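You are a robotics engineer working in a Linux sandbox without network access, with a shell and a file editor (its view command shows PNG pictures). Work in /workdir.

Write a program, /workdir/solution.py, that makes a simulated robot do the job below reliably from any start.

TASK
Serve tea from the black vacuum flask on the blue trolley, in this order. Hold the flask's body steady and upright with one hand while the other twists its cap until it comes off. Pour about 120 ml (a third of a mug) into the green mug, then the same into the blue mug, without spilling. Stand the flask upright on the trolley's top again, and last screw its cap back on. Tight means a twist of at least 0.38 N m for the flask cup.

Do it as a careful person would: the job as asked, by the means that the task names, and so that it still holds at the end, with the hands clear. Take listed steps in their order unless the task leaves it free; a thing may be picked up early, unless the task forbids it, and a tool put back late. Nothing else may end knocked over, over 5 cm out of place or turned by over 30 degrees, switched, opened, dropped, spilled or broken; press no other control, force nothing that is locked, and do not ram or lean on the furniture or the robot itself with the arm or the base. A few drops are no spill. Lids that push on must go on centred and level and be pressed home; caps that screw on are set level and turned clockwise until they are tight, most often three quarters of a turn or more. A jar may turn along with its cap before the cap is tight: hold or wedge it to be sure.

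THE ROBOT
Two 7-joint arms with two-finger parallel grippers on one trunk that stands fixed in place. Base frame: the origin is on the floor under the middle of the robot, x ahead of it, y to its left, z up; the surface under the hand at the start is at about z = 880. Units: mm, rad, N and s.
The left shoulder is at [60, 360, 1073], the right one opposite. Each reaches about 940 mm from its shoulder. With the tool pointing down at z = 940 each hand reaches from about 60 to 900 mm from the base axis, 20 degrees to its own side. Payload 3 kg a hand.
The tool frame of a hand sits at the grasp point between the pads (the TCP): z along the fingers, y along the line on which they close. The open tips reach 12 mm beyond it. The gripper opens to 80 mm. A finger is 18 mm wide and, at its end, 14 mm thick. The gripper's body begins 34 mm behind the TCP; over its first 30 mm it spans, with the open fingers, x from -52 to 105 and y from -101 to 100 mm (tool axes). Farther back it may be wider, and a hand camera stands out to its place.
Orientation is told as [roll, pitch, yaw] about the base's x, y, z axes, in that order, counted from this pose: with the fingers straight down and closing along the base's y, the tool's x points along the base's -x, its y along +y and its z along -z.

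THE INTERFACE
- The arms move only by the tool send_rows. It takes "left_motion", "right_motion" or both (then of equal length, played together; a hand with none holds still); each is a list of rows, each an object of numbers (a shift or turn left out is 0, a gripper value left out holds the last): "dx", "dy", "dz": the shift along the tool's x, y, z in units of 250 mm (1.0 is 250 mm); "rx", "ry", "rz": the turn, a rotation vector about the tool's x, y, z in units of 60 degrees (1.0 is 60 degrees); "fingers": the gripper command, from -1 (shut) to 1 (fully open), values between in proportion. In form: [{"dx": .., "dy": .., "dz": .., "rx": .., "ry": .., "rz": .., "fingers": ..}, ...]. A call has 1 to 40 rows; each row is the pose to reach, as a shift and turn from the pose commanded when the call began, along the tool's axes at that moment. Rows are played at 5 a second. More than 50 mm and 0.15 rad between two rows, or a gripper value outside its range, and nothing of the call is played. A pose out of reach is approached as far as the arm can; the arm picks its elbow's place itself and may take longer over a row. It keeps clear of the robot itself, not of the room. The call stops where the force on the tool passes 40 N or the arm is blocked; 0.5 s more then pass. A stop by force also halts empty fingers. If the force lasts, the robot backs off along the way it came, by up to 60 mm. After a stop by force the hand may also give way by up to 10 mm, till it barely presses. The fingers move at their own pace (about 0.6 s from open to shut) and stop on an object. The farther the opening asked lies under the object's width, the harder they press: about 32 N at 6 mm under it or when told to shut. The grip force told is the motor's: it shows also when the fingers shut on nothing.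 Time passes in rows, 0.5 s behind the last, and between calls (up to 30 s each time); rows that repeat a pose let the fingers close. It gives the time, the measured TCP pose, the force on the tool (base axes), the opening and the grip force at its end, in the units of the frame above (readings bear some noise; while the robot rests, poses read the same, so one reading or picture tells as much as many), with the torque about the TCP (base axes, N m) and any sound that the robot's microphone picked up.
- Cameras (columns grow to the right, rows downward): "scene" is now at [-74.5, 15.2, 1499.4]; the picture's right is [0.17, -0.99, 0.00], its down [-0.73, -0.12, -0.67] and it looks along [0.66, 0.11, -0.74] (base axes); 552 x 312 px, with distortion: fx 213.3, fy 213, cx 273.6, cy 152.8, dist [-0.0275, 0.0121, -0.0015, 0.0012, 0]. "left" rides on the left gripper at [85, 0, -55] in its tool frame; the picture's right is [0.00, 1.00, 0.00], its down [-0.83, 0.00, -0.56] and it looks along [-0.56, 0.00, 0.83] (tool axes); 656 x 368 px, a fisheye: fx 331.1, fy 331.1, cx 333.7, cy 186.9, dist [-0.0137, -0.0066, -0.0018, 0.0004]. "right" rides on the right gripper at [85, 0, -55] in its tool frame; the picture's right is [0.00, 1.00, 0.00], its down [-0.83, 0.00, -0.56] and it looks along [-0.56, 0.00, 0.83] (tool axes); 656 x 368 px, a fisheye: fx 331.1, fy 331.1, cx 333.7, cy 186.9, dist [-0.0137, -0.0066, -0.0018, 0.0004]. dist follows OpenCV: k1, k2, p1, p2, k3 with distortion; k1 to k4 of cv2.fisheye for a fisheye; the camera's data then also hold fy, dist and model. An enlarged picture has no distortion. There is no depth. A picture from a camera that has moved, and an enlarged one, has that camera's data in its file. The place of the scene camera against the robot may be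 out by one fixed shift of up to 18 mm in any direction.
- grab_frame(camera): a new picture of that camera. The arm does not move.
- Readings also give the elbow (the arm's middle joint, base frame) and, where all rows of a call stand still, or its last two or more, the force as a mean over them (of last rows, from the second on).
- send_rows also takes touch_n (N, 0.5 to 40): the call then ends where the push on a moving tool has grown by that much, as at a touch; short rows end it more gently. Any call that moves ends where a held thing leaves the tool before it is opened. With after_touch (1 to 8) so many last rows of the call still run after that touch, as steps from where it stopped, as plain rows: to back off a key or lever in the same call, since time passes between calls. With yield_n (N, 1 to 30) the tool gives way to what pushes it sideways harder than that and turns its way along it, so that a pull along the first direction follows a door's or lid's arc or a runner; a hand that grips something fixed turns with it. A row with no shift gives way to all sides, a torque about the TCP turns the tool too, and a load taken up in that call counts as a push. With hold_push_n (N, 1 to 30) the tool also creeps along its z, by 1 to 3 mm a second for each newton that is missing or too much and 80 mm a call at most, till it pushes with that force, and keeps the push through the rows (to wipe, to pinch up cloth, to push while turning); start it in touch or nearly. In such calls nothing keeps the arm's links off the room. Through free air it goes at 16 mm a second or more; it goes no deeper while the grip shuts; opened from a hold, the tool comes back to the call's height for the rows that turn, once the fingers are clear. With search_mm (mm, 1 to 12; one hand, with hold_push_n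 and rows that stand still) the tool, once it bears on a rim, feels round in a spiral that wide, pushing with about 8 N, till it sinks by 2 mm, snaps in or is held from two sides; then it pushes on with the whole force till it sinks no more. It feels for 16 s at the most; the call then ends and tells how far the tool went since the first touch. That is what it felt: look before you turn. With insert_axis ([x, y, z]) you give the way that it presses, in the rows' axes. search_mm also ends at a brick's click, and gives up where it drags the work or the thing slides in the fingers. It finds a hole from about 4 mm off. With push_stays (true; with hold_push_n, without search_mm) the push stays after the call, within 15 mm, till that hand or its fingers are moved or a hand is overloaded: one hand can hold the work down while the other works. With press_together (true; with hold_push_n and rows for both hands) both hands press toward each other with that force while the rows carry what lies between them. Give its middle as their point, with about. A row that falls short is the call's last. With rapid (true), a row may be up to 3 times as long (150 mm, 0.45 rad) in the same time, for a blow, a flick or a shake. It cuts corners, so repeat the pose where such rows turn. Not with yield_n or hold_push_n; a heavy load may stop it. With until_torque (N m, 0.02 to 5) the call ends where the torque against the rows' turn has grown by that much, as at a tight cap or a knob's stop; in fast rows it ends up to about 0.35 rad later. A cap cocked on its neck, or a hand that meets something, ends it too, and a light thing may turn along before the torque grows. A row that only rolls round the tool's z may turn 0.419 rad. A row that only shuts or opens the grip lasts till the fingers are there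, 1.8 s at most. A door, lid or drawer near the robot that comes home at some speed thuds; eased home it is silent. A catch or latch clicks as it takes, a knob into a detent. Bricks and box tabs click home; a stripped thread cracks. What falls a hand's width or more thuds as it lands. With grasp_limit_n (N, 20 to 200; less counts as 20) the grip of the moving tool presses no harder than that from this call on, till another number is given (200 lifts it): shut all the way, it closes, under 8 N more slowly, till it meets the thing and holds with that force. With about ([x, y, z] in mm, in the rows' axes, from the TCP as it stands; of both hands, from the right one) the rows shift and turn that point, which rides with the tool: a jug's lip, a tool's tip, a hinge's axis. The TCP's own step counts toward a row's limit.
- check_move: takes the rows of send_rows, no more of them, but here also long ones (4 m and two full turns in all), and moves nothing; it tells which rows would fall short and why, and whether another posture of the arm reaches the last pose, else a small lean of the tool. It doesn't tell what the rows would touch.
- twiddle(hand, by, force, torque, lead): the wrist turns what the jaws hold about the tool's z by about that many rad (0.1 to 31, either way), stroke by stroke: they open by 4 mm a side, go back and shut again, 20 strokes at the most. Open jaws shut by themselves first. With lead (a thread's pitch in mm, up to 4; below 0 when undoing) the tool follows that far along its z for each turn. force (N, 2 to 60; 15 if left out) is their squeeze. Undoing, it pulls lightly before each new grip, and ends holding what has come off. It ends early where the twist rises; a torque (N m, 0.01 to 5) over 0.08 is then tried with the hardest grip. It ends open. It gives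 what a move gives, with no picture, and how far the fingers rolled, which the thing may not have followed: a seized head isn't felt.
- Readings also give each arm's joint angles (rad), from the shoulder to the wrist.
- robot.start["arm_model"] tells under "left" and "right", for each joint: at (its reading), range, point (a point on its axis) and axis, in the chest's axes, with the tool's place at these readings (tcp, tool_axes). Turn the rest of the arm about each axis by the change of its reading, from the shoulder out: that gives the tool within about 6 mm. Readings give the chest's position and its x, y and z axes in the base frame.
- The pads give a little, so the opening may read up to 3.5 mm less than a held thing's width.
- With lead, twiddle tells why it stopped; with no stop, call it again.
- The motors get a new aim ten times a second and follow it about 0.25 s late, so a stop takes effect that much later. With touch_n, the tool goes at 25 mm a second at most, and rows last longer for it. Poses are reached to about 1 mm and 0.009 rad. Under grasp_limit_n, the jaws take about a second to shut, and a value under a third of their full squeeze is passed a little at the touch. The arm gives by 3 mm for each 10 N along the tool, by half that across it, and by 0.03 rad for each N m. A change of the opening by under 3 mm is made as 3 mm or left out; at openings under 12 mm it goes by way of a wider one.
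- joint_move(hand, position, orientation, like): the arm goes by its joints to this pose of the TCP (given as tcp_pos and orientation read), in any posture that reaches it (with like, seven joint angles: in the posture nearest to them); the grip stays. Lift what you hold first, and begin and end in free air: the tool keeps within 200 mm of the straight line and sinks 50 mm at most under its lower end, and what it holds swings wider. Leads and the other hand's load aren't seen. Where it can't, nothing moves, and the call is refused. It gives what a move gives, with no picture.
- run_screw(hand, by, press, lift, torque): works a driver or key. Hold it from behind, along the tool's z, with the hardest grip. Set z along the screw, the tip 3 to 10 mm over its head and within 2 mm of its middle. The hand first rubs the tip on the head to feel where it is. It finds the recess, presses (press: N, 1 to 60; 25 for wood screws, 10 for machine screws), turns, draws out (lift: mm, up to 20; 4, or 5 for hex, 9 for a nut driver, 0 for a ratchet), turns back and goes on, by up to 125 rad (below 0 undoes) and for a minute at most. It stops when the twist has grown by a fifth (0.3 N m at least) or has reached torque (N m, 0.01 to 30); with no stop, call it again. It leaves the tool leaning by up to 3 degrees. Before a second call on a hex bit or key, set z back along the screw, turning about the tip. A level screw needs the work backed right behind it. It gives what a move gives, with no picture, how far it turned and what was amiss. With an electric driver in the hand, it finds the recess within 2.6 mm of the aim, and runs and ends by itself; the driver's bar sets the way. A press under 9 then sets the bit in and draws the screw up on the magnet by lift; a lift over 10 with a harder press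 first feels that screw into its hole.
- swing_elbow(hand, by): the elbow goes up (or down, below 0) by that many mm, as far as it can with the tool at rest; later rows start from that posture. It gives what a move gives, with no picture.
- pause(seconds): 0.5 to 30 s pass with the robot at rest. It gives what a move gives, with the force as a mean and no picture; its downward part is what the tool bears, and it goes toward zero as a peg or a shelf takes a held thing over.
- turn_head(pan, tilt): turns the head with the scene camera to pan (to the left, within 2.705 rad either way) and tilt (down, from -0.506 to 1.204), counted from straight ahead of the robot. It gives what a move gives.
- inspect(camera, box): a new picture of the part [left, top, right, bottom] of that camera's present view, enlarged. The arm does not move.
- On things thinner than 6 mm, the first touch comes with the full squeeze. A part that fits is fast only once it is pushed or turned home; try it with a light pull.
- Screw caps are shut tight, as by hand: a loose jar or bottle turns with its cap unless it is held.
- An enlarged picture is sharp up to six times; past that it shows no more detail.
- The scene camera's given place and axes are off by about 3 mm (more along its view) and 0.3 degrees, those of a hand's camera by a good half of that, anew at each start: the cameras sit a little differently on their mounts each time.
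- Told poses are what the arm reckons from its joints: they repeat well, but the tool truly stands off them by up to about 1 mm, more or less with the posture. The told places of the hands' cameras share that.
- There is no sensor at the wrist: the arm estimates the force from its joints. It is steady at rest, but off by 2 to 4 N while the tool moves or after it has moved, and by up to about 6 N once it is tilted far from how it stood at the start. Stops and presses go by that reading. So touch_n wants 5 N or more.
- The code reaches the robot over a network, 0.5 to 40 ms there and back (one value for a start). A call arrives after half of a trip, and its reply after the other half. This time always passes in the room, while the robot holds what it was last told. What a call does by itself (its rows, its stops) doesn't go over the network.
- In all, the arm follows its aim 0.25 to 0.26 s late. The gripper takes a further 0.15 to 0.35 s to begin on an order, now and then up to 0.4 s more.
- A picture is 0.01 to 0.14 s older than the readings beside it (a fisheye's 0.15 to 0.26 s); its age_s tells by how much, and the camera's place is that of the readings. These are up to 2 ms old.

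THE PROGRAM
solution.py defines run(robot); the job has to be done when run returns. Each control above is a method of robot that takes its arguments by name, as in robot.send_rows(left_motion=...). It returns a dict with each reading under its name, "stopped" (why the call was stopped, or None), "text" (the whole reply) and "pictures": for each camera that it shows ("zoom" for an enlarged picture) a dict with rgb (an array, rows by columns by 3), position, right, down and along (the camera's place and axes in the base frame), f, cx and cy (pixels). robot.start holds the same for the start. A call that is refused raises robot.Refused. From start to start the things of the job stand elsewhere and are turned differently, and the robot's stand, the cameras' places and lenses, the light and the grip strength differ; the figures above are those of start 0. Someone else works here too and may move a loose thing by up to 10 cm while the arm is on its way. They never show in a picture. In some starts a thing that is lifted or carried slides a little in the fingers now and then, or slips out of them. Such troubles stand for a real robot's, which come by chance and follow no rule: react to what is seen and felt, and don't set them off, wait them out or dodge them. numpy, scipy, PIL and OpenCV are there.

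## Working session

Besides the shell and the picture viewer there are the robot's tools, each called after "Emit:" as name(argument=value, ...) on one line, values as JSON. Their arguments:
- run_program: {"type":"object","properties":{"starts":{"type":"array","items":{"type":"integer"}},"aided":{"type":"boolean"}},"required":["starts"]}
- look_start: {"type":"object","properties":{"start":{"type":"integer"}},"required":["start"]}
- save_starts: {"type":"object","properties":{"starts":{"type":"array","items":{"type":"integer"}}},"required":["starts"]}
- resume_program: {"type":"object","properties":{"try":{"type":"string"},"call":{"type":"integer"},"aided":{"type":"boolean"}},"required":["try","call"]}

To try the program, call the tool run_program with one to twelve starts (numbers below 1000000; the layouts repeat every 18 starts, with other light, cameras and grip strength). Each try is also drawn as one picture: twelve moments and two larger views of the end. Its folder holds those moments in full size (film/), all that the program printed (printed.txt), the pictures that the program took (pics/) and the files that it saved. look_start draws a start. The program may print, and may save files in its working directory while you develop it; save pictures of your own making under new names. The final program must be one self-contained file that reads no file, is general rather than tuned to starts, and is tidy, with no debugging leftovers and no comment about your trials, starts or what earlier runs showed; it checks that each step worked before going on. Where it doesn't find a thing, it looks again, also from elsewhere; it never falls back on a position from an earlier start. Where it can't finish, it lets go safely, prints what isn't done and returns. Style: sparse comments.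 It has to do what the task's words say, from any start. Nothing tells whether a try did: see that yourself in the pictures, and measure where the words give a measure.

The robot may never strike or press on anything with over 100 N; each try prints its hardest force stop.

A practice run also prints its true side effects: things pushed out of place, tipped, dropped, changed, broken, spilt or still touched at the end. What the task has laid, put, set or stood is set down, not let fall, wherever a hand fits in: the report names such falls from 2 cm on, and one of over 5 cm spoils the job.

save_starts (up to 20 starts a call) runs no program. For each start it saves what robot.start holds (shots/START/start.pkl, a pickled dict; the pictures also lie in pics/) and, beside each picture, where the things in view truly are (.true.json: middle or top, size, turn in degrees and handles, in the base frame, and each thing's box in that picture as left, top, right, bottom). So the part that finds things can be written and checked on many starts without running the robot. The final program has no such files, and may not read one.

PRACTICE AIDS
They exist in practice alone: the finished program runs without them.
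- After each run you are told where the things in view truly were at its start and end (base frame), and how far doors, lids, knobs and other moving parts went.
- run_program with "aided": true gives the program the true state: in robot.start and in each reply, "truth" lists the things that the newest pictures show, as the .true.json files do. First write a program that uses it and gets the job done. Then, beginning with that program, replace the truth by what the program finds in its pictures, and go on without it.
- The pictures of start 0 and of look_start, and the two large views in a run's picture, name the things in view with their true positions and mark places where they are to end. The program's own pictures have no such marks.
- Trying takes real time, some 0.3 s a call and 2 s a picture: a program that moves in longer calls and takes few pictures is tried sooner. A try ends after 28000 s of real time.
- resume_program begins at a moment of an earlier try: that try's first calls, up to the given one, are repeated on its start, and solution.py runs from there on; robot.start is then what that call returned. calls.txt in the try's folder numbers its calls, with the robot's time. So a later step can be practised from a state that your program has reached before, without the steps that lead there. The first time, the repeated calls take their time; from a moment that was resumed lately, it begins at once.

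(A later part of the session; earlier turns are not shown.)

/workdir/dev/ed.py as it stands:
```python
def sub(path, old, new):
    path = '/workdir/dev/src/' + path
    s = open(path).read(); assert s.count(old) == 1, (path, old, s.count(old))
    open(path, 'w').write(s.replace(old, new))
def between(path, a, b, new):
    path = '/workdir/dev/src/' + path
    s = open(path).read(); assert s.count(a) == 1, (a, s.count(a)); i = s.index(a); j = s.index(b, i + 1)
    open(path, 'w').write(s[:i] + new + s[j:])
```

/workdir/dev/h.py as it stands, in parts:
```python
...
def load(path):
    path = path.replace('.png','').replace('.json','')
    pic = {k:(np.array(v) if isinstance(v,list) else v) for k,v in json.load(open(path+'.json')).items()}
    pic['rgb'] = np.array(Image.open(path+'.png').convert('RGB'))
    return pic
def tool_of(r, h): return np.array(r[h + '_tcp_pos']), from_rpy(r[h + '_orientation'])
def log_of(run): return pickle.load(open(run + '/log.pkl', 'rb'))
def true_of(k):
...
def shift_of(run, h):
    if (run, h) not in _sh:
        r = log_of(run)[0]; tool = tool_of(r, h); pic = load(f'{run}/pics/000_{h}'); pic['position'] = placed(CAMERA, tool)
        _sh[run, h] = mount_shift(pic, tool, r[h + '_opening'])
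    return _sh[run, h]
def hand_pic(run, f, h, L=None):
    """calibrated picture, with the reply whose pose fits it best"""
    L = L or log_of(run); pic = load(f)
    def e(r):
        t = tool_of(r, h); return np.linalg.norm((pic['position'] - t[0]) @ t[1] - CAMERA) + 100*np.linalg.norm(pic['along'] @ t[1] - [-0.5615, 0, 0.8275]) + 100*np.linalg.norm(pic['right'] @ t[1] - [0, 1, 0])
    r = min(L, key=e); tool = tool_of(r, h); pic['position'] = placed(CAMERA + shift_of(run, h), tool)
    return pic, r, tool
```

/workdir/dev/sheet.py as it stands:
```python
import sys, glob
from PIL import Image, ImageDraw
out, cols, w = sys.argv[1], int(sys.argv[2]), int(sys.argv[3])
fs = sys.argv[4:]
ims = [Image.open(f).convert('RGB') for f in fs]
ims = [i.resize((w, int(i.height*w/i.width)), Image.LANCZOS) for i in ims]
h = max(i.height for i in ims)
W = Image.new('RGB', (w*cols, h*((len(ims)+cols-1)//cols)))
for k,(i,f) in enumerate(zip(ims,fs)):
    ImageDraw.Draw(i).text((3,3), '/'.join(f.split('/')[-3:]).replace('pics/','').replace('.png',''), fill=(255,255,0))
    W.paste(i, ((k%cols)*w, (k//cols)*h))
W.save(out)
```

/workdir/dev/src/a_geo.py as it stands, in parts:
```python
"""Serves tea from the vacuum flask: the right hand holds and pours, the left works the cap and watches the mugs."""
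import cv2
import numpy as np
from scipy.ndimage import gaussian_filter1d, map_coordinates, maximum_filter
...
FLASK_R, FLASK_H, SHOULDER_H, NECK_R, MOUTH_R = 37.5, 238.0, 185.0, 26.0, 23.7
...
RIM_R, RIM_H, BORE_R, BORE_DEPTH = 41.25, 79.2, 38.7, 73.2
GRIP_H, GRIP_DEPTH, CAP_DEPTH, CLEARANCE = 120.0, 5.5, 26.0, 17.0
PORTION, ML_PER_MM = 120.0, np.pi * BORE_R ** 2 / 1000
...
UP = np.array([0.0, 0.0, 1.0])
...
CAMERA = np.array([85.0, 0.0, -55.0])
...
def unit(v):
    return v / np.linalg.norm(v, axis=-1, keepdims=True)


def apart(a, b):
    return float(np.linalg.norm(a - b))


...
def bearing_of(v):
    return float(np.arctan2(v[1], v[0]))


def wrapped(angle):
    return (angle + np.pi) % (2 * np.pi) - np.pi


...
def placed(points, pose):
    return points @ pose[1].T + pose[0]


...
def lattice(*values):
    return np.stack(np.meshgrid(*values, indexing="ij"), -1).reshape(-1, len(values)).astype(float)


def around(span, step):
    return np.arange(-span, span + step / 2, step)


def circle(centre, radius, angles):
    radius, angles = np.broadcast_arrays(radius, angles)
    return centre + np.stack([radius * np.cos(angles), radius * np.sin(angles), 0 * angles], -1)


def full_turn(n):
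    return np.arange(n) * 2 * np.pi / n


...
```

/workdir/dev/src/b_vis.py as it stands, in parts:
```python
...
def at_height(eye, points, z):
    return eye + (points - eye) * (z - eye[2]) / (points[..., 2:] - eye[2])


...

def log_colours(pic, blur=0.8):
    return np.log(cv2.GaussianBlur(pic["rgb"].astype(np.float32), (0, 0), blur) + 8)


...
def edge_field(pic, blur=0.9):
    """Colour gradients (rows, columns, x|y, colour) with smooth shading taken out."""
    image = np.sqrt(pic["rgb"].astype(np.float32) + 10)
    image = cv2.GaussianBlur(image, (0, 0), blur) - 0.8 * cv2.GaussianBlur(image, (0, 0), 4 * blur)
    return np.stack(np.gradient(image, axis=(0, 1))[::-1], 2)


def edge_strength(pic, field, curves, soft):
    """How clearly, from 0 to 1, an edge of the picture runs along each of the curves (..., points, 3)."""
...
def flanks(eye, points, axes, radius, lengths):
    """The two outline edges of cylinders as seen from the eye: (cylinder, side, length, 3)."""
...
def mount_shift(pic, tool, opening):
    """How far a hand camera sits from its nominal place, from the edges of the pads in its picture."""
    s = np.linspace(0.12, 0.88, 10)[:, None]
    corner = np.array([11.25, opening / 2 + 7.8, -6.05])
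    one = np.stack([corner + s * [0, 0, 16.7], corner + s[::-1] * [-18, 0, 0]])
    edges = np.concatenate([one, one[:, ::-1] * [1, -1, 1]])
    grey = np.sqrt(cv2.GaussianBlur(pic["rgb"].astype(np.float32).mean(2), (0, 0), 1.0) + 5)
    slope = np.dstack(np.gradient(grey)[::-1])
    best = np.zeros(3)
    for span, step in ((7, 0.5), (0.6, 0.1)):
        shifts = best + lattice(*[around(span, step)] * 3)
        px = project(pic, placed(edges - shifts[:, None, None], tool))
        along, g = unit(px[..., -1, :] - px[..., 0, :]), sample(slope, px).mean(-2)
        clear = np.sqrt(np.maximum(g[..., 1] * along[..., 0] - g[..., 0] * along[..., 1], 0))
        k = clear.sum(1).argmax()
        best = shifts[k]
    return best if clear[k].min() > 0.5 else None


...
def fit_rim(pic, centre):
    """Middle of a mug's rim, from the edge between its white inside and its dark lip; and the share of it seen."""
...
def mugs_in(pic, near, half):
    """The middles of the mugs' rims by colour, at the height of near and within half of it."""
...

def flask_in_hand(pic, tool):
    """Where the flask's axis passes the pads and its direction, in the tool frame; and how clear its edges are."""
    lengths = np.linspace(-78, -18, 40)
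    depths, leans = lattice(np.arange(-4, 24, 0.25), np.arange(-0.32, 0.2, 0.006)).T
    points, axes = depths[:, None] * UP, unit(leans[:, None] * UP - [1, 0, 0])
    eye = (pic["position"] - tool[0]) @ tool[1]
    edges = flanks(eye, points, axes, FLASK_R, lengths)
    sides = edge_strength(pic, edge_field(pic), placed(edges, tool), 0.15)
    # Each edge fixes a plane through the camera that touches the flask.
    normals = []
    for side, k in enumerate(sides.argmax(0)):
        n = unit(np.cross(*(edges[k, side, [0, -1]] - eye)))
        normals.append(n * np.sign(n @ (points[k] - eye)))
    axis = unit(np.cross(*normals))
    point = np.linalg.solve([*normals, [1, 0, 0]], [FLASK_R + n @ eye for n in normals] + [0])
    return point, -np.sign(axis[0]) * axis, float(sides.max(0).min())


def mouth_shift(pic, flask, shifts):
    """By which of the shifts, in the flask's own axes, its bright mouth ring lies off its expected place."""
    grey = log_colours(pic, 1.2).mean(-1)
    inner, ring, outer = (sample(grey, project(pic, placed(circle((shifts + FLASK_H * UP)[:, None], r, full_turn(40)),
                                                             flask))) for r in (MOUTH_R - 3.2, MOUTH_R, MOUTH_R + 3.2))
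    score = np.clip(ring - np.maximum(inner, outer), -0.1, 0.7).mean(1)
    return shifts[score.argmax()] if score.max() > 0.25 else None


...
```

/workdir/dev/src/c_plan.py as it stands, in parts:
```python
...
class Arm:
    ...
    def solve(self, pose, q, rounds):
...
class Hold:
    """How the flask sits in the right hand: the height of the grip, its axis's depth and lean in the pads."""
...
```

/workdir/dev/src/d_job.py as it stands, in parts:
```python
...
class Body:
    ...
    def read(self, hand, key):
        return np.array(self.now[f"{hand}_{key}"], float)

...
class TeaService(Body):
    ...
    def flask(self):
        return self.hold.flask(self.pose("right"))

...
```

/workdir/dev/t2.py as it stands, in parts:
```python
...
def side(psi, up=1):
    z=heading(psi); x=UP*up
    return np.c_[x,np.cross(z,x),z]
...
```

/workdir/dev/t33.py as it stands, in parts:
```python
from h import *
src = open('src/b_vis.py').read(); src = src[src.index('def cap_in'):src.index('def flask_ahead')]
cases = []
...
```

```bash
cd /workdir/dev; cat > t34.py <<'E'
from h import *
rows=[]
for run in sorted(glob.glob('../runs/022_*')+glob.glob('../runs/019_*')):
    L=log_of(run)
    for f in sorted(glob.glob(run+'/pics/*_right.png')):
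        pic,r,tool=hand_pic(run,f,'right',L)
        if not 60<r['right_opening']<77: continue
        T=[t for t in r.get('truth') or [] if t['name']=='vacuum flask']
        if not T: continue
        rel=tool[1].T@(np.array(T[0]['centre'])-tool[0])
        p,a,c=flask_in_hand(pic,tool)
        est=np.degrees(np.arccos((tool[1]@a)[2]))
        bad=abs(est-T[0]['tilt'])>2.0 or abs(p[1])>1 or abs(a[1])>0.025
        if bad or c<0.45 or abs(a[2])>0.1: print(f[8:],'BAD' if bad else '   ',p,a,round(c,2),'tilt est',round(est,1),'true',T[0]['tilt'],rel)
E
python3 t34.py
```

```text
019_start0/pics/111_right.png     [ 0.  -0.   5.5] [-0.98  0.01 -0.22] 0.44 tilt est 60.3 true 60 [ 2.8  -0.81  6.05]
019_start0/pics/121_right.png     [ 0.   -0.21  5.62] [-0.98  0.01 -0.22] 0.36 tilt est 68.1 true 68 [ 3.45 -0.97  5.84]
019_start0/pics/131_right.png     [ 0.   -0.21  5.37] [-0.98  0.   -0.22] 0.37 tilt est 72.2 true 72 [ 3.51 -0.04  6.29]
019_start0/pics/140_right.png     [ 0.   -0.    5.25] [-0.98  0.01 -0.22] 0.32 tilt est 76.1 true 76 [3.76 0.19 6.09]
019_start0/pics/150_right.png     [0.   0.07 5.38] [-0.98  0.01 -0.22] 0.42 tilt est 79.8 true 80 [ 3.17 -0.15  6.83]
019_start0/pics/185_right.png     [ 0.   -0.21  5.62] [-0.98  0.   -0.21] 0.74 tilt est 7.7 true 8 [ 3.68 -0.44  6.64]
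019_start0/pics/213_right.png     [ 0.   -0.07  5.37] [-0.98  0.01 -0.22] 0.62 tilt est 49.4 true 49 [ 3.32 -0.28  7.11]
019_start0/pics/222_right.png     [ 0.   -0.14  5.25] [-0.97  0.01 -0.22] 0.56 tilt est 65.2 true 65 [ 2.65 -0.46  6.45]
019_start0/pics/232_right.png     [0.   0.07 5.63] [-0.98  0.01 -0.22] 0.34 tilt est 81.6 true 81 [2.68 0.14 6.37]
019_start0/pics/241_right.png     [ 0. -0.  5.] [-0.97  0.   -0.24] 0.3 tilt est 87.2 true 87 [ 2.78 -0.01  6.21]
019_start0/pics/270_right.png     [ 0.   -0.07  5.87] [-0.98  0.01 -0.21] 0.64 tilt est 0.6 true 1 [ 3.69 -0.45  7.09]
019_start0/pics/279_right.png     [ 0.   -0.48  6.62] [-0.98  0.   -0.22] 0.71 tilt est 0.3 true 1 [ 3.3  -0.09  5.95]
022_start20/pics/117_right.png     [0.   0.   5.75] [-0.98  0.   -0.21] 0.68 tilt est 39.8 true 40 [5.58 0.11 6.44]
022_start20/pics/127_right.png     [0.   0.07 5.88] [-0.98  0.01 -0.21] 0.65 tilt est 65.6 true 66 [6.07 0.69 6.55]
022_start20/pics/136_right.png     [0.   0.07 6.13] [-0.98  0.   -0.2 ] 0.56 tilt est 74.2 true 74 [5.93 0.23 6.32]
022_start20/pics/146_right.png     [ 0. -0.  6.] [-0.98  0.   -0.2 ] 0.57 tilt est 77.9 true 78 [ 6.24 -0.1   6.46]
022_start20/pics/156_right.png     [0.   0.13 5.76] [-0.98  0.   -0.21] 0.6 tilt est 81.7 true 82 [6.11 0.28 6.9 ]
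022_start20/pics/187_right.png BAD [0.   1.43 8.3 ] [-0.99  0.05 -0.13] 0.81 tilt est 5.2 true 0 [5.66 0.3  6.58]
022_start20/pics/212_right.png     [ 0.   -0.14  6.24] [-0.98  0.   -0.2 ] 0.85 tilt est 46.8 true 46 [ 5.63 -0.1   6.67]
022_start20/pics/222_right.png     [0.   0.27 5.77] [-0.98  0.01 -0.21] 0.83 tilt est 65.8 true 66 [ 6.28 -0.23  6.99]
022_start20/pics/231_right.png     [0.   0.13 5.76] [-0.98  0.01 -0.21] 0.79 tilt est 79.9 true 80 [6.48 0.06 6.86]
022_start20/pics/241_right.png     [0.   0.   8.25] [-0.96 -0.   -0.26] 0.78 tilt est 80.7 true 81 [ 6.17 -0.31  9.33]
022_start20/pics/278_right.png     [ 0.   -0.24  8.73] [-0.96 -0.   -0.26] 0.72 tilt est 0.2 true 0 [ 5.94  0.26 10.17]
022_start20/pics/301_right.png     [ 0.   -0.06  8.62] [-0.96 -0.   -0.27] 0.79 tilt est 0.5 true 0 [ 5.38 -0.    9.79]
022_start22/pics/114_right.png     [0.   0.13 6.76] [-0.97  0.02 -0.24] 0.53 tilt est 56.6 true 56 [ 7.18 -0.61  7.79]
022_start22/pics/124_right.png     [ 0.   -0.    7.25] [-0.97  0.02 -0.25] 0.72 tilt est 73.2 true 73 [ 6.92 -0.36  8.88]
022_start22/pics/133_right.png     [0.   0.06 6.88] [-0.97  0.02 -0.25] 0.71 tilt est 76.7 true 77 [ 6.27 -0.53  8.89]
022_start22/pics/143_right.png     [ 0.   -0.06  6.87] [-0.97  0.02 -0.25] 0.71 tilt est 81.1 true 81 [ 6.19 -0.48  8.28]
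022_start22/pics/175_right.png     [0.   0.19 7.13] [-0.97  0.02 -0.25] 0.68 tilt est 1.2 true 2 [6.88 0.11 8.03]
022_start22/pics/206_right.png     [ 0.   -0.45 10.26] [-0.95  0.   -0.3 ] 0.56 tilt est 47.7 true 46 [16.2  -0.52 14.2 ]
022_start22/pics/215_right.png     [ 0.   -0.5  10.14] [-0.95  0.   -0.3 ] 0.44 tilt est 65.8 true 64 [16.09 -0.22 13.89]
022_start22/pics/224_right.png     [ 0.   -0.39 10.64] [-0.95  0.   -0.3 ] 0.31 tilt est 80.6 true 79 [16.11 -0.51 14.13]
022_start22/pics/234_right.png     [ 0.   -0.5  10.64] [-0.95  0.   -0.3 ] 0.33 tilt est 85.0 true 83 [15.92 -0.57 13.83]
022_start22/pics/273_right.png     [ 0.   -0.61 10.64] [-0.95 -0.   -0.3 ] 0.67 tilt est 0.6 true 2 [15.94 -0.45 14.46]
022_start22/pics/284_right.png     [ 0.   -0.28 10.14] [-0.95  0.   -0.3 ] 0.74 tilt est 0.3 true 2 [15.59 -0.15 14.05]
022_start22/pics/290_right.png BAD [ 0.   -1.51 12.96] [-0.95 -0.   -0.3 ] 0.75 tilt est 0.2 true 2 [15.57  0.17 14.52]
022_start23/pics/133_right.png     [ 0.   -0.61  7.05] [-0.98  0.01 -0.19] 0.39 tilt est 69.9 true 69 [ 5.16 -0.17  7.07]
022_start23/pics/143_right.png     [ 0.   -0.67  6.66] [-0.98  0.01 -0.2 ] 0.4 tilt est 73.8 true 73 [5.33 0.18 7.15]
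022_start23/pics/152_right.png     [ 0.   -0.33  6.83] [-0.98  0.01 -0.2 ] 0.39 tilt est 77.5 true 77 [ 5.15 -0.22  6.54]
022_start23/pics/162_right.png     [ 0.   -0.13  6.23] [-0.98  0.02 -0.21] 0.44 tilt est 80.5 true 80 [ 5.22 -0.19  6.72]
022_start23/pics/197_right.png     [0.   0.54 5.54] [-0.98  0.01 -0.21] 0.81 tilt est 12.3 true 12 [5.6  0.22 7.4 ]
022_start23/pics/225_right.png     [0.   0.27 6.02] [-0.98  0.01 -0.21] 0.71 tilt est 49.6 true 50 [ 5.72 -0.41  6.96]
022_start23/pics/234_right.png     [ 0.   -0.    5.75] [-0.98  0.01 -0.22] 0.57 tilt est 65.2 true 65 [5.5  0.13 7.83]
022_start23/pics/243_right.png     [0.   0.13 6.01] [-0.98  0.01 -0.21] 0.41 tilt est 81.8 true 82 [5.59 0.3  7.41]
022_start23/pics/267_right.png     [0.   0.13 6.26] [-0.98  0.01 -0.21] 0.5 tilt est 93.7 true 94 [5.6  0.25 7.23]
022_start23/pics/277_right.png     [0.   0.2  6.14] [-0.98  0.01 -0.21] 0.48 tilt est 97.2 true 97 [ 5.26 -0.73  7.55]
022_start23/pics/286_right.png     [0.   0.2  6.14] [-0.98  0.01 -0.21] 0.52 tilt est 100.6 true 101 [ 5.14 -0.05  6.85]
022_start23/pics/297_right.png     [0.   0.13 6.01] [-0.98  0.01 -0.22] 0.51 tilt est 102.9 true 103 [ 5.32 -0.41  6.71]
022_start23/pics/311_right.png     [0.   0.13 5.51] [-0.97  0.01 -0.22] 0.79 tilt est 0.7 true 1 [5.04 0.11 7.37]
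022_start23/pics/322_right.png     [0.   0.07 5.88] [-0.98  0.01 -0.22] 0.7 tilt est 0.6 true 1 [5.54 0.19 7.45]
022_start25/pics/296_right.png BAD [0.   1.18 4.77] [-1.  0. -0.] 0.75 tilt est 0.4 true 0 [ 2.11 -0.4   4.29]
022_start27/pics/140_right.png     [0.   0.26 5.38] [-1.    0.01 -0.04] 0.45 tilt est 81.1 true 81 [ 2.98 -0.61  5.29]
022_start28/pics/143_right.png     [0.   0.14 5.26] [-0.98  0.01 -0.22] 0.69 tilt est 67.0 true 67 [3.94 0.54 5.81]
022_start28/pics/153_right.png     [ 0.   -0.14  5.74] [-0.98  0.   -0.21] 0.7 tilt est 78.0 true 78 [ 3.11 -0.3   6.15]
022_start28/pics/162_right.png     [0.   0.07 5.38] [-0.98  0.01 -0.22] 0.68 tilt est 81.7 true 82 [3.23 0.02 5.67]
022_start28/pics/192_right.png     [0.   0.21 5.14] [-0.98  0.01 -0.22] 0.75 tilt est 0.5 true 1 [ 2.99 -0.44  6.37]
022_start28/pics/218_right.png     [0.   0.35 4.9 ] [-0.97  0.01 -0.23] 0.67 tilt est 49.2 true 50 [3.27 0.05 6.38]
022_start28/pics/228_right.png     [0.   0.07 5.38] [-0.98  0.01 -0.22] 0.57 tilt est 65.6 true 66 [ 2.81 -0.42  5.84]
022_start28/pics/237_right.png     [ 0.   -0.21  5.11] [-0.98  0.   -0.22] 0.46 tilt est 79.3 true 79 [ 2.99 -0.65  6.41]
022_start28/pics/246_right.png     [ 0.   -0.07  5.12] [-0.98  0.01 -0.22] 0.49 tilt est 83.6 true 84 [ 3.01 -0.67  6.03]
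022_start28/pics/283_right.png     [0.   0.07 5.38] [-0.98  0.   -0.22] 0.79 tilt est 0.5 true 1 [ 3.17 -0.2   6.6 ]
022_start28/pics/294_right.png     [0.   0.   5.25] [-0.97  0.01 -0.23] 0.72 tilt est 0.7 true 0 [ 3.06 -0.81  6.01]
022_start29/pics/109_right.png     [0.   0.19 6.87] [-0.96  0.02 -0.27] 0.52 tilt est 57.0 true 57 [ 2.29 -0.19  8.1 ]
022_start29/pics/119_right.png     [ 0.   -0.31  7.14] [-0.96  0.01 -0.26] 0.6 tilt est 73.3 true 73 [ 2.36 -0.09  7.85]
022_start29/pics/128_right.png     [ 0.   -0.31  6.89] [-0.96  0.01 -0.27] 0.59 tilt est 76.9 true 77 [1.47 0.37 7.22]
022_start29/pics/138_right.png     [ 0.   -0.06  6.88] [-0.96  0.02 -0.27] 0.59 tilt est 81.3 true 81 [ 2.46 -0.04  8.03]
022_start29/pics/172_right.png     [ 0.   -0.19  6.9 ] [-0.97 -0.   -0.25] 0.65 tilt est 0.9 true 1 [ 4.51 -0.33  8.49]
022_start29/pics/204_right.png     [ 0.   -0.25  6.78] [-0.97 -0.   -0.26] 0.61 tilt est 50.0 true 50 [4.68 0.49 8.22]
022_start29/pics/213_right.png BAD [ 0.    2.77 16.32] [-0.99  0.1  -0.11] 0.5 tilt est 76.4 true 62 [ 6.98  0.46 11.96]
022_start29/pics/223_right.png BAD [ 0.   0.  10.5] [-0.98  0.06 -0.19] 0.51 tilt est 79.3 true 71 [ 6.47 -0.03 11.89]
022_start29/pics/232_right.png BAD [ 0.   -3.79  2.98] [-0.96  0.01 -0.29] 0.5 tilt est 80.2 true 77 [ 6.83 -0.64 11.89]
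022_start29/pics/241_right.png BAD [ 0.   -3.15  4.1 ] [-0.99  0.09 -0.13] 0.5 tilt est 98.4 true 85 [ 6.36  0.09 12.14]
022_start29/pics/251_right.png BAD [ 0.   -3.37  3.87] [-0.99  0.09 -0.13] 0.52 tilt est 95.5 true 83 [ 6.54 -0.78 12.03]
022_start29/pics/260_right.png BAD [ 0.   -3.48  3.85] [-0.99  0.08 -0.14] 0.48 tilt est 99.2 true 87 [ 6.7   0.43 12.08]
022_start29/pics/289_right.png BAD [ 0.   -0.05 14.14] [-0.96 -0.01 -0.28] 0.56 tilt est 9.3 true 13 [ 6.22 -0.14 11.58]
022_start29/pics/308_right.png     [ 0.   -0.62  9.43] [-0.95  0.   -0.3 ] 0.75 tilt est 1.8 true 2 [11.72 -0.44 13.55]
022_start29/pics/315_right.png     [ 0.   -0.97  9.2 ] [-0.95  0.   -0.3 ] 0.73 tilt est 0.6 true 0 [11.47 -0.44 12.75]
022_start30/pics/124_right.png     [ 0.   -0.09  5.37] [-1.    0.   -0.02] 0.43 tilt est 73.1 true 73 [2.19 0.52 5.53]
022_start30/pics/134_right.png     [ 0.   -0.28  5.37] [-1.    0.   -0.02] 0.45 tilt est 76.8 true 76 [1.69 0.17 5.45]
022_start30/pics/175_right.png     [ 0.   -0.24  8.  ] [-0.96  0.   -0.29] 0.88 tilt est 15.1 true 15 [ 6.02  0.18 10.43]
022_start30/pics/216_right.png     [ 0.   -0.    8.25] [-0.96  0.   -0.29] 0.72 tilt est 49.7 true 50 [5.28 0.55 9.91]
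022_start30/pics/226_right.png     [0.   0.18 8.37] [-0.96  0.   -0.29] 0.76 tilt est 66.3 true 66 [ 4.65  1.41 10.04]
022_start30/pics/235_right.png     [ 0.   -0.06  7.88] [-0.96  0.   -0.29] 0.88 tilt est 79.9 true 80 [ 4.82  0.98 10.57]
022_start30/pics/244_right.png     [ 0.   -0.    8.25] [-0.96  0.   -0.28] 0.91 tilt est 83.8 true 84 [ 4.99  1.02 10.03]
022_start30/pics/281_right.png     [ 0.   -0.24  9.  ] [-0.96 -0.   -0.28] 0.74 tilt est 0.7 true 0 [ 5.25  0.94 10.74]
022_start30/pics/305_right.png     [ 0.   -0.54  9.11] [-0.96 -0.   -0.27] 0.74 tilt est 0.6 true 1 [ 5.44  0.13 10.24]
022_start32/pics/204_right.png     [0.   0.33 6.8 ] [-0.99  0.01 -0.1 ] 0.57 tilt est 61.6 true 62 [14.21  0.3   8.37]
022_start32/pics/214_right.png     [0.   0.16 6.53] [-0.99  0.01 -0.11] 0.43 tilt est 79.4 true 79 [14.15 -0.02  7.75]
022_start32/pics/223_right.png     [0.   0.08 6.89] [-1.    0.01 -0.1 ] 0.43 tilt est 83.8 true 84 [13.89 -0.16  8.2 ]
022_start32/pics/232_right.png     [0. 0. 7.] [-0.99  0.   -0.1 ] 0.38 tilt est 87.5 true 87 [13.36  0.33  8.07]
022_start32/pics/270_right.png     [ 0.   -0.08  6.61] [-0.99  0.   -0.11] 0.74 tilt est 0.3 true 1 [13.97 -0.01  8.54]
022_start32/pics/276_right.png     [ 0.   -0.57  6.79] [-0.99 -0.   -0.1 ] 0.75 tilt est 0.7 true 0 [13.96  0.1   8.3 ]
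022_start33/pics/213_right.png     [ 0.   -0.31  5.61] [-1.   -0.01  0.01] 0.38 tilt est 80.2 true 80 [ 2.04 -0.16  5.05]
```

```bash
cd /workdir; P=runs/022_start29/pics; Q=runs/022_start20/pics; R=runs/019_start0/pics; python3 dev/sheet.py /tmp/s.png 3 656 $P/204_right.png $P/213_right.png $P/223_right.png $P/241_right.png $P/289_right.png $Q/187_right.png $R/241_right.png runs/022_start22/pics/224_right.png runs/022_start33/pics/213_right.png; for r in runs/019_start* runs/022_start*; do echo $r $(grep -m1 "HELD vacuum" $r/dev.txt | sed 's/.*open/open/') $(grep "plan_pour" $r/dev.txt | tail -2 | sed 's/.*Pour//; s/, \.\.)//'); done
```

```text
runs/019_start0 open 72.8 force 31.7 [70. 45.] [20. 45.]
runs/019_start3 open 71.0 force 37.0 [90. 45.] [20. 45.]
runs/019_start6 open 72.4 force 28.6 [50. 60.] [10. 75.]
runs/019_start8 open 71.6 force 27.0 [60. 45.] [80. 30.]
runs/022_start19 open 72.6 force 38.0 [80. 45.] [40. 45.]
runs/022_start20 open 72.4 force 36.4 [150. -30.] [150. -30.]
runs/022_start22 open 72.6 force 38.6 [80. 45.] [10. 45.]
runs/022_start23 open 72.0 force 30.3 [60. 45.] [10. 45.]
runs/022_start25 open 71.6 force 40.0 [70. 45.] [100. -45.]
runs/022_start27 open 71.3 force 44.0 [30. 45.] [10. 45.]
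runs/022_start28 open 72.6 force 34.6 [60. 45.] [10. 45.]
runs/022_start29 open 72.5 force 34.1 [70. 45.] [120. -45.]
runs/022_start30 open 72.6 force 35.6 [50. 45.] [100. -60.]
runs/022_start31 open 71.9 force 37.8 [90. 45.] [100. -45.]
runs/022_start32 open 71.1 force 36.2 [60. 45.] [30. 45.]
runs/022_start33 open 71.3 force 38.2 [60. 45.] [30. 45.]
```

View /tmp/s.png

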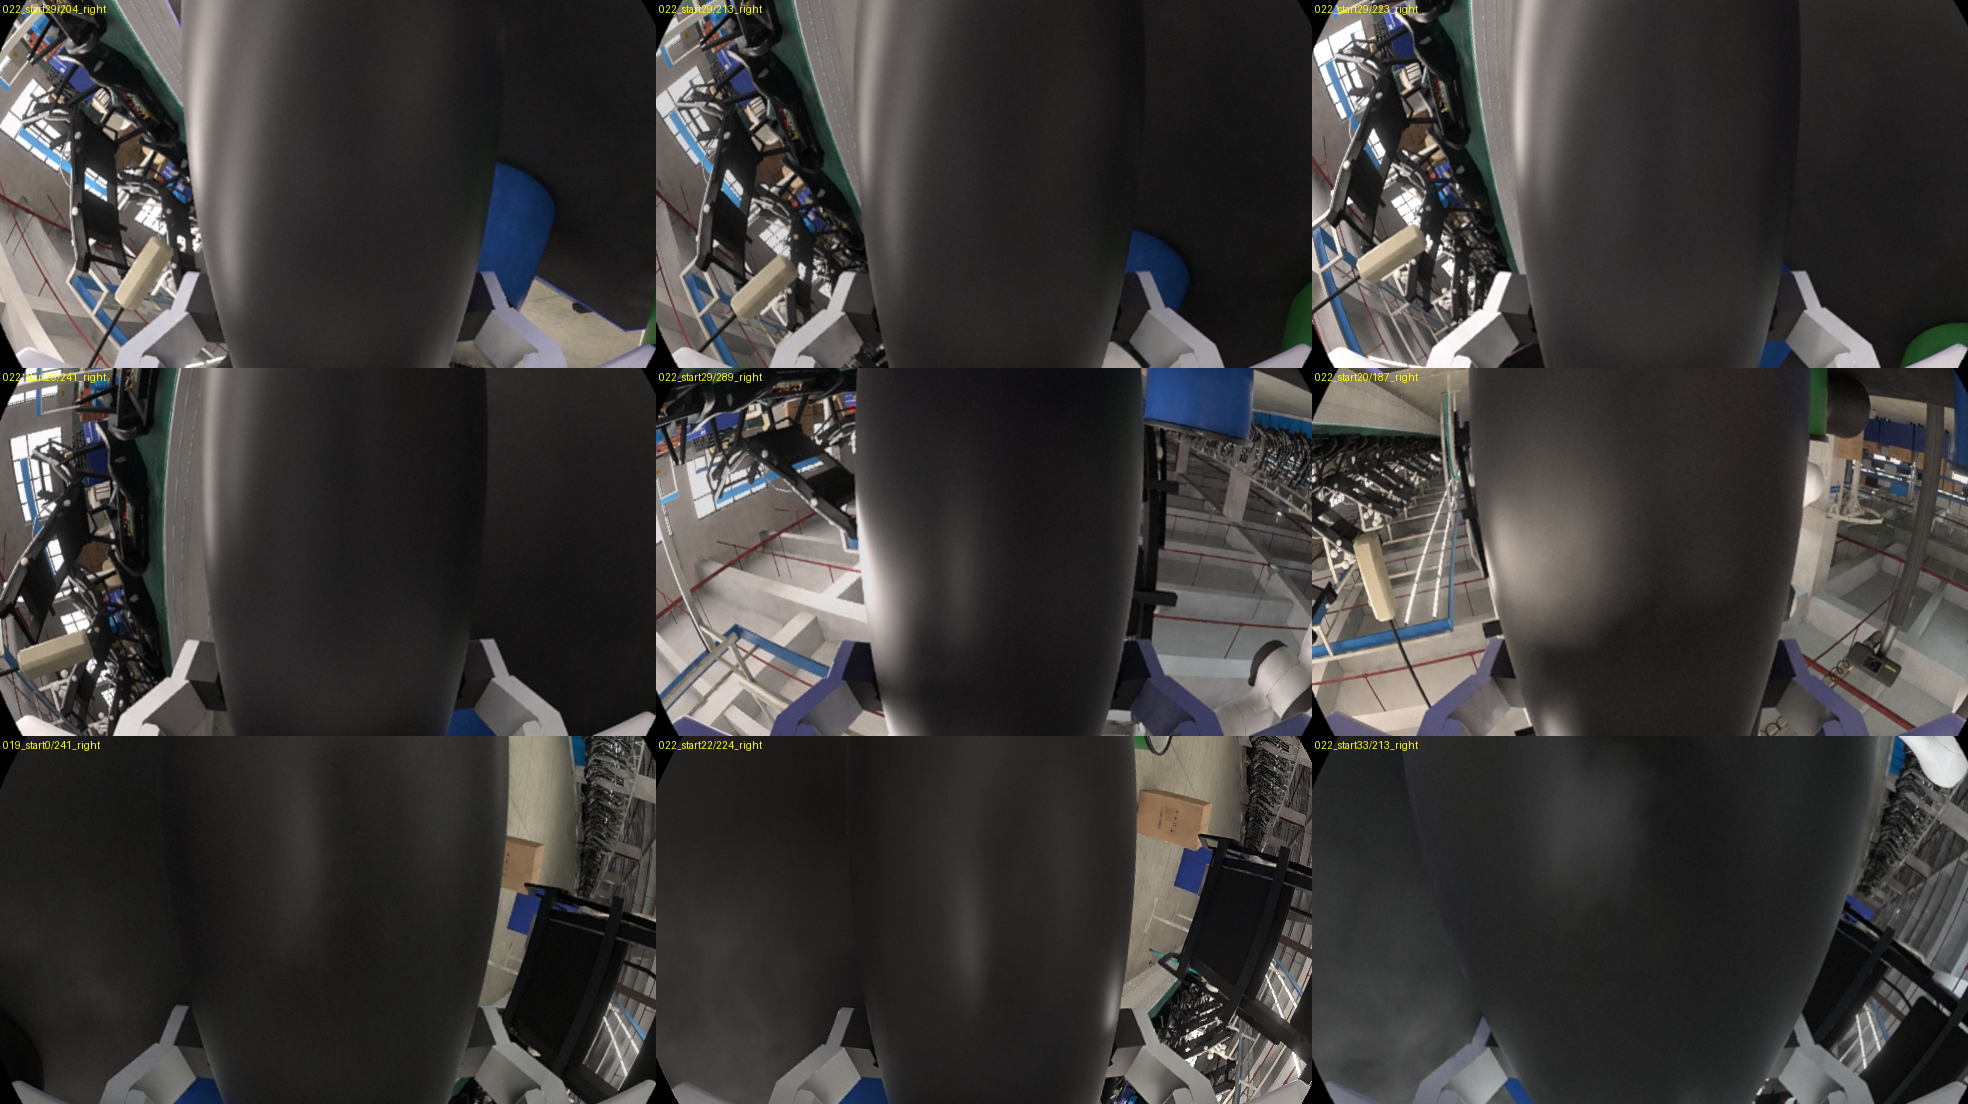

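```bash
cd /workdir/dev; cp -r src src_v2; python3 - <<'E'
from ed import *
between('b_vis.py','def flask_in_hand','def mouth_shift','''def flask_in_hand(pic, tool, play):
    """Where the flask's axis passes the pads and its direction, in the tool frame; or None."""
    depths, leans = np.arange(-4, 26, 0.25), np.arange(-0.56, 0.3, 0.008)
    grid = lattice(depths, leans)
    points, axes = grid[:, :1] * UP, unit(grid[:, 1:] * UP - [1, 0, 0])
    eye = (pic["position"] - tool[0]) @ tool[1]
    edges = flanks(eye, points, axes, FLASK_R, np.linspace(-78, -18, 30))
    sides = edge_strength(pic, edge_field(pic), placed(edges, tool), 0.15)
    # Each edge fixes a plane through the camera that touches the flask; the true pair meets between the pads.
    normals = unit(np.cross(edges[:, :, 0] - eye, edges[:, :, -1] - eye))
    normals *= np.sign((normals * (points - eye)[:, None]).sum(-1, keepdims=True))
    highest, best = 0.65, None
    for i, j in product(*(peaks(side.reshape(len(depths), -1), 5, 10) for side in sides.T)):
        planes = np.array([normals[i, 0], normals[j, 1]])
        axis = unit(np.cross(*planes))
        point = np.linalg.solve([*planes, [1, 0, 0]], [*(FLASK_R + planes @ eye), 0])
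        score = sides[i, 0] + sides[j, 1] - 0.05 * ((point[1] / play) ** 2 + (axis[1] / 0.015) ** 2)
        if score > highest:
            highest, best = score, (point, -np.sign(axis[0]) * axis)
    return best


''')
sub('a_geo.py','import cv2\n','from itertools import product\n\nimport cv2\n')
sub('b_vis.py','def log_colours(','''def peaks(score, apart_by, most):
    """Flat indices of the highest local maxima of a table."""
    found = np.flatnonzero(score == maximum_filter(score, apart_by))
    return found[np.argsort(-score.flat[found])[:most]]


def log_colours(''')
E
cat > t34.py <<'E'
from h import *
import re
src=open('src/b_vis.py').read(); i=src.index('def flask_in_hand'); j=src.index('def mouth_shift')
exec(src[i:j].replace('highest, best = 0.65','highest, best = -9').replace('return best','return (*best, highest)'))
out=[]
for run in sorted(glob.glob('../runs/'+sys.argv[1])):
    if not os.path.exists(run+'/log.pkl'): continue
    L=log_of(run)
    for f in sorted(glob.glob(run+'/pics/*_right.png')):
        pic,r,tool=hand_pic(run,f,'right',L)
        T=[t for t in r.get('truth') or [] if t['name']=='vacuum flask']
        if not T: continue
        rel=tool[1].T@(np.array(T[0]['centre'])-tool[0])
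        if rel[2]>25 or abs(rel[1])>8 or abs(rel[0])>40 or r['right_opening']<60: continue
        t0=time.time()
        p,a,c=flask_in_hand(pic,tool,0.7 if r['right_opening']<77 else 3)
        est=np.degrees(np.arccos((tool[1]@a)[2]))
        cen=p+a*(rel-p)@a if 0 else p+a*((rel-p)@a)
        bad=abs(est-T[0]['tilt'])>1.6 or apart(cen,rel)>2.5
        out.append(c)
        if bad or c<0.9: print(f[8:],'BAD' if bad else '   ',p,a,round(c,2),'tilt est',round(est,1),'true',T[0]['tilt'],cen-rel,round(time.time()-t0,1),flush=True)
print(len(out),np.percentile(out,[0,1,5,50]))
E
(python3 t34.py '022_*' > /tmp/a.txt &  python3 t34.py '01[1459]_*' > /tmp/b.txt; wait); cat /tmp/a.txt /tmp/b.txt
```

```text
022_start29/pics/223_right.png BAD [ 0.   -0.42  8.6 ] [-0.93 -0.02 -0.37] 1.09 tilt est 68.9 true 71 [ 0.26 -0.23 -0.63] 0.3
022_start29/pics/241_right.png BAD [ 0.   -0.42  8.36] [-0.93 -0.02 -0.38] 1.0 tilt est 83.3 true 85 [ 0.42 -0.32 -1.01] 0.3
192 [1.   1.06 1.13 1.47]
011_start10/pics/215_right.png BAD [0.   0.29 6.63] [-1. -0.  0.] 1.64 tilt est 1.5 true 0 [ 0.   -4.28 -0.39] 0.3
011_start12/pics/201_right.png BAD [ 0.   -1.08  5.65] [-1.    0.01 -0.06] 1.31 tilt est 7.0 true 10 [-0.1  -0.86  1.54] 0.2
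011_start6/pics/067_right.png BAD [ 0.   -1.24 10.08] [-1.    0.03  0.04] 0.79 tilt est 50.7 true 48 [ 0.01 -0.76  0.84] 0.2
215 [0.79 1.11 1.24 1.53]
```

```bash
cd /workdir/dev; cat > t35.py <<'E'
from h import *
D=[]
for run in sorted(glob.glob('../runs/022_*')+glob.glob('../runs/019_*')+glob.glob('../runs/015_*')):
    if not os.path.exists(run+'/log.pkl'): continue
    L=log_of(run); files=sorted(glob.glob(run+'/pics/*.png'))
    for a,b in zip(files,files[1:]):
        if not (a.endswith('zoom.png') and b.endswith('right.png')): continue
        pic,r,tool=hand_pic(run,b,'right',L)
        T=[t for t in r.get('truth') or [] if t['name']=='vacuum flask']
        if not T or T[0]['tilt']<30 or not 60<r['right_opening']<77: continue
        res=flask_in_hand(pic,tool,0.7)
        if res is None: continue
        z=load(a); lt=tool_of(r,'left')
        if apart(z['position'],placed(CAMERA,lt))>6: continue
        z['position']=placed(CAMERA+shift_of(run,'left'),lt)
        hold=Hold(GRIP_H,res[0][2],np.arcsin(res[1][2])); fl=hold.flask(tool)
        true=fl[1].T@(np.array(T[0]['centre'])-fl[0])-[0,0,119]
        D.append((a,z,fl,true))
pickle.dump(D,open('/tmp/mouth.pkl','wb')); print(len(D))
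E
python3 t35.py; cat > t36.py <<'E'
from h import *
D=pickle.load(open('/tmp/mouth.pkl','rb'))
E=[]
for a,z,fl,true in D:
    s=mouth_shift(z,fl,lattice(around(3,1),around(3,1),around(30,0.5)))
    E.append(np.nan if s is None else s[2]-true[2])
    if s is not None and abs(E[-1])>4: print(a[8:],s,true)
E=np.array(E); print(len(E),np.isnan(E).mean(),np.nanpercentile(E,[0,5,50,95,100]), np.percentile([d[3] for d in D],[0,5,50,95,100],axis=0), D[0][1]['rgb'].shape)
E
python3 t36.py
```

```text
170
022_start19/pics/212_zoom.png [-3. -1.  2.] [-0.72 -0.61 -2.51]
022_start20/pics/126_zoom.png [  0.    2.  -10.5] [-0.7   0.69 -5.05]
022_start20/pics/145_zoom.png [ 2.   3.  -9.5] [-0.49 -0.1  -5.28]
022_start20/pics/221_zoom.png [  0.    3.  -10.5] [-0.11 -0.23 -5.4 ]
022_start28/pics/142_zoom.png [-3.   3.   4.5] [-0.3   0.54 -2.96]
022_start29/pics/212_zoom.png [  1.    2.  -11.5] [ 0.38  0.46 -6.55]
022_start30/pics/215_zoom.png [ 3.   1.  -9.5] [ 0.09  0.55 -4.53]
022_start30/pics/225_zoom.png [ 1.  3. -8.] [ 0.27  1.41 -3.93]
022_start32/pics/122_zoom.png [  3.    0.  -10.5] [ 0.57 -0.11 -5.41]
022_start33/pics/110_zoom.png [-3.  3.  5.] [-0.64 -0.25 -0.48]
022_start33/pics/203_zoom.png [0. 3. 4.] [ 0.01  0.22 -0.51]
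170 0.40588235294117647 [-5.45 -4.22  0.46  3.46  7.46] [[ -1.4   -1.49 -16.09]
 [ -0.83  -0.77 -10.93]
 [ -0.06  -0.06  -2.49]
 [  0.91   0.65  -0.47]
 [  1.28   1.41   0.6 ]] (656, 656, 3)
```

```bash
cd /workdir/dev; cat > t37.py <<'E'
from h import *
D=pickle.load(open('/tmp/mouth.pkl','rb'))
rs,hs=np.arange(16,42,0.5),np.arange(160,250,0.5)
G=lattice(hs,rs); acc=np.zeros(len(G))
for a,z,fl,true in D[::2]:
    f=edge_field(z,1.2)
    cur=circle(G[:,None,:1]*UP+true[2]*UP,G[:,1:],full_turn(36))
    acc+=edge_strength(z,f,placed(cur,fl),0.15)
acc=(acc/len(D[::2])).reshape(len(hs),len(rs))
for k in peaks(acc,7,12): print(G[k],acc.flat[k].round(3))
im=cv2.applyColorMap(np.uint8(255*(acc-acc.min())/np.ptp(acc)),cv2.COLORMAP_JET); cv2.imwrite('/tmp/s.png',cv2.resize(im.transpose(1,0,2)[::-1],None,fx=6,fy=6,interpolation=0))
E
python3 t37.py
```

```text
[238.5  24.5] 0.447
[238.  22.] 0.441
[180.  37.] 0.151
[183.5  27. ] 0.136
[217.5  27. ] 0.105
[219.   40.5] 0.101
[212.  27.] 0.098
[210.   27.5] 0.095
[202.  27.] 0.087
[196.5  27. ] 0.086
[205.  41.] 0.07
[209.5  34.5] 0.07
```

View /tmp/s.png

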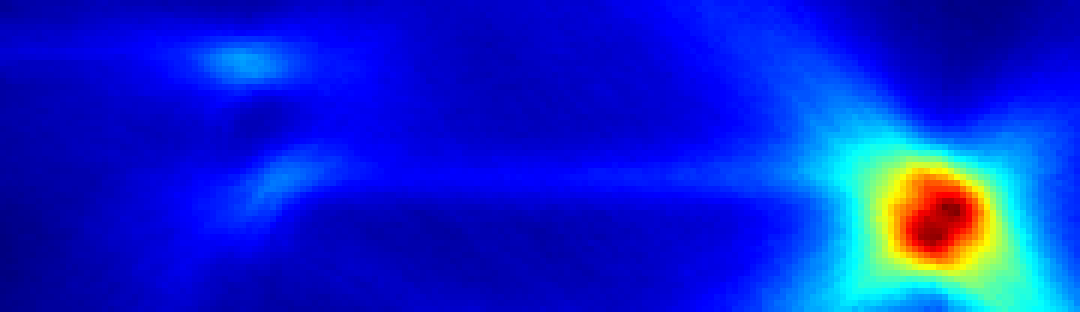

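```bash
cd /workdir/dev; cat > t36.py <<'E'
from h import *
D=pickle.load(open('/tmp/mouth.pkl','rb'))
def slide_of(pic, flask, R, blur):
    shifts=lattice(around(3,1.5),around(3,1.5),np.arange(-40,25,1.0))
    f=edge_field(pic,blur)
    s=sum(w*edge_strength(pic,f,placed(circle((shifts+h*UP)[:,None],r,full_turn(24)),flask),0.15) for r,h,w in R)
    prof=s.reshape(25,-1).max(0); k=prof.argmax(); z=np.arange(-40,25,1.0)
    return z[k],prof[k],prof[np.abs(z-z[k])>8].max()
for R,blur in (([(25,238,1),(22,238,1)],1.5),([(25,238,1),(22,238,1),(37,180,1),(27,183.5,1)],1.5),([(25.5,238,1),(22,238,.5),(37,180,1),(27,183.5,1)],2)):
    t0=time.time(); A=np.array([[*slide_of(z,fl,R,blur),true[2]] for a,z,fl,true in D]); e=A[:,0]-A[:,3]
    print(R,(time.time()-t0)/len(D)); print(np.percentile(e,[0,2,10,50,90,98,100]))
    for lo,hi in ((0,.3),(.3,.4),(.4,.5),(.5,.7),(.7,4)):
        m=(A[:,1]>=lo)&(A[:,1]<hi)
        if m.any(): print('  ',lo,hi,m.sum(),np.abs(e[m]).max().round(1),(np.abs(e[m])>6).sum())
    for lo,hi in ((0,.05),(.05,.1),(.1,.15),(.15,.25),(.25,4)):
        m=(A[:,1]-A[:,2]>=lo)&(A[:,1]-A[:,2]<hi)
        if m.any(): print('   margin',lo,hi,m.sum(),np.abs(e[m]).max().round(1),(np.abs(e[m])>6).sum())
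E
python3 t36.py
```

```text
[(25, 238, 1), (22, 238, 1)] 0.03764108770033892
[-38.22 -28.66  -5.21  -0.69   2.     3.64  15.54]
   0 0.3 15 38.2 11
   0.3 0.4 7 5.5 0
   0.4 0.5 11 15.5 3
   0.5 0.7 9 4.5 0
   0.7 4 128 9.6 1
   margin 0 0.05 24 38.2 13
   margin 0.05 0.1 14 33.1 2
   margin 0.1 0.15 10 4.6 0
   margin 0.15 0.25 27 4.6 0
   margin 0.25 4 95 4.1 0
[(25, 238, 1), (22, 238, 1), (37, 180, 1), (27, 183.5, 1)] 0.05896515986498664
[-36.09  -9.37  -4.15  -0.29   2.69   4.57  15.54]
   0 0.3 4 36.1 3
   0.3 0.4 5 11.8 5
   0.4 0.5 5 7.6 1
   0.5 0.7 14 15.5 3
   0.7 4 142 5.6 0
   margin 0 0.05 24 36.1 10
   margin 0.05 0.1 7 7.6 1
   margin 0.1 0.15 11 8.1 1
   margin 0.15 0.25 28 5.6 0
   margin 0.25 4 100 4.6 0
[(25.5, 238, 1), (22, 238, 0.5), (37, 180, 1), (27, 183.5, 1)] 0.062980055809021
[-38.22 -16.81  -4.86  -0.06   2.75   6.74  13.54]
   0 0.3 5 38.2 5
   0.3 0.4 5 8.8 4
   0.4 0.5 8 20.4 4
   0.5 0.7 16 9.1 2
   0.7 4 136 10.9 4
   margin 0 0.05 26 38.2 14
   margin 0.05 0.1 14 13.5 4
   margin 0.1 0.15 17 6.6 1
   margin 0.15 0.25 26 5.1 0
   margin 0.25 4 87 4.4 0
```

```bash
cd /workdir/dev; cat > t38.py <<'E'
from h import *
D=pickle.load(open('/tmp/mouth.pkl','rb'))
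def behind_flask(flask, eye, points):
    rays = points + np.linspace(30, 170, 15).reshape(-1, *[1] * points.ndim) * unit(eye - points)
    x, y, h = np.moveaxis((rays - flask[0]) @ flask[1], -1, 0)
    return ((np.hypot(x, y) < np.where(h < SHOULDER_H, FLASK_R, NECK_R) + 4) & (h < FLASK_H + 4)).any(0)
for a,z,fl,true in D:
    tilt=np.degrees(np.arccos(fl[1][2,2]))
    if tilt<78: continue
    fl=(fl[0]+fl[1][:,2]*true[2],fl[1])
    p=z['position']+z['along']*1; c=at_height(z['position'],p,958.)
    m=mugs_in(z,np.r_[c[:2],962.],30)
    if not m: print(a,'no mug'); continue
    rim,sh=fit_rim(z,list(m.values())[0])
    ang=bearing_of(rim-z['position'])+np.linspace(-.85,.85,45)
    vis=[(~behind_flask(fl,z['position'],circle(rim-(BORE_DEPTH-ml/ML_PER_MM)*UP,BORE_R,ang))).mean().round(2) for ml in (60,120,150)]
    aside=np.degrees(wrapped(bearing_of(rim-z['position'])-bearing_of(fl[1][:,2])-np.pi))
    print(a[8:],round(tilt),round(aside),vis,round(sh,2))
E
python3 t38.py 2>&1 | sed 's/np.float64//g' | awk '{k=substr($1,1,11) $3; if(k!=p) print; p=k}' | head -70
```

```text
../runs/019_start0/pics/149_zoom.png no mug
../runs/022_start19/pics/141_zoom.png no mug
```

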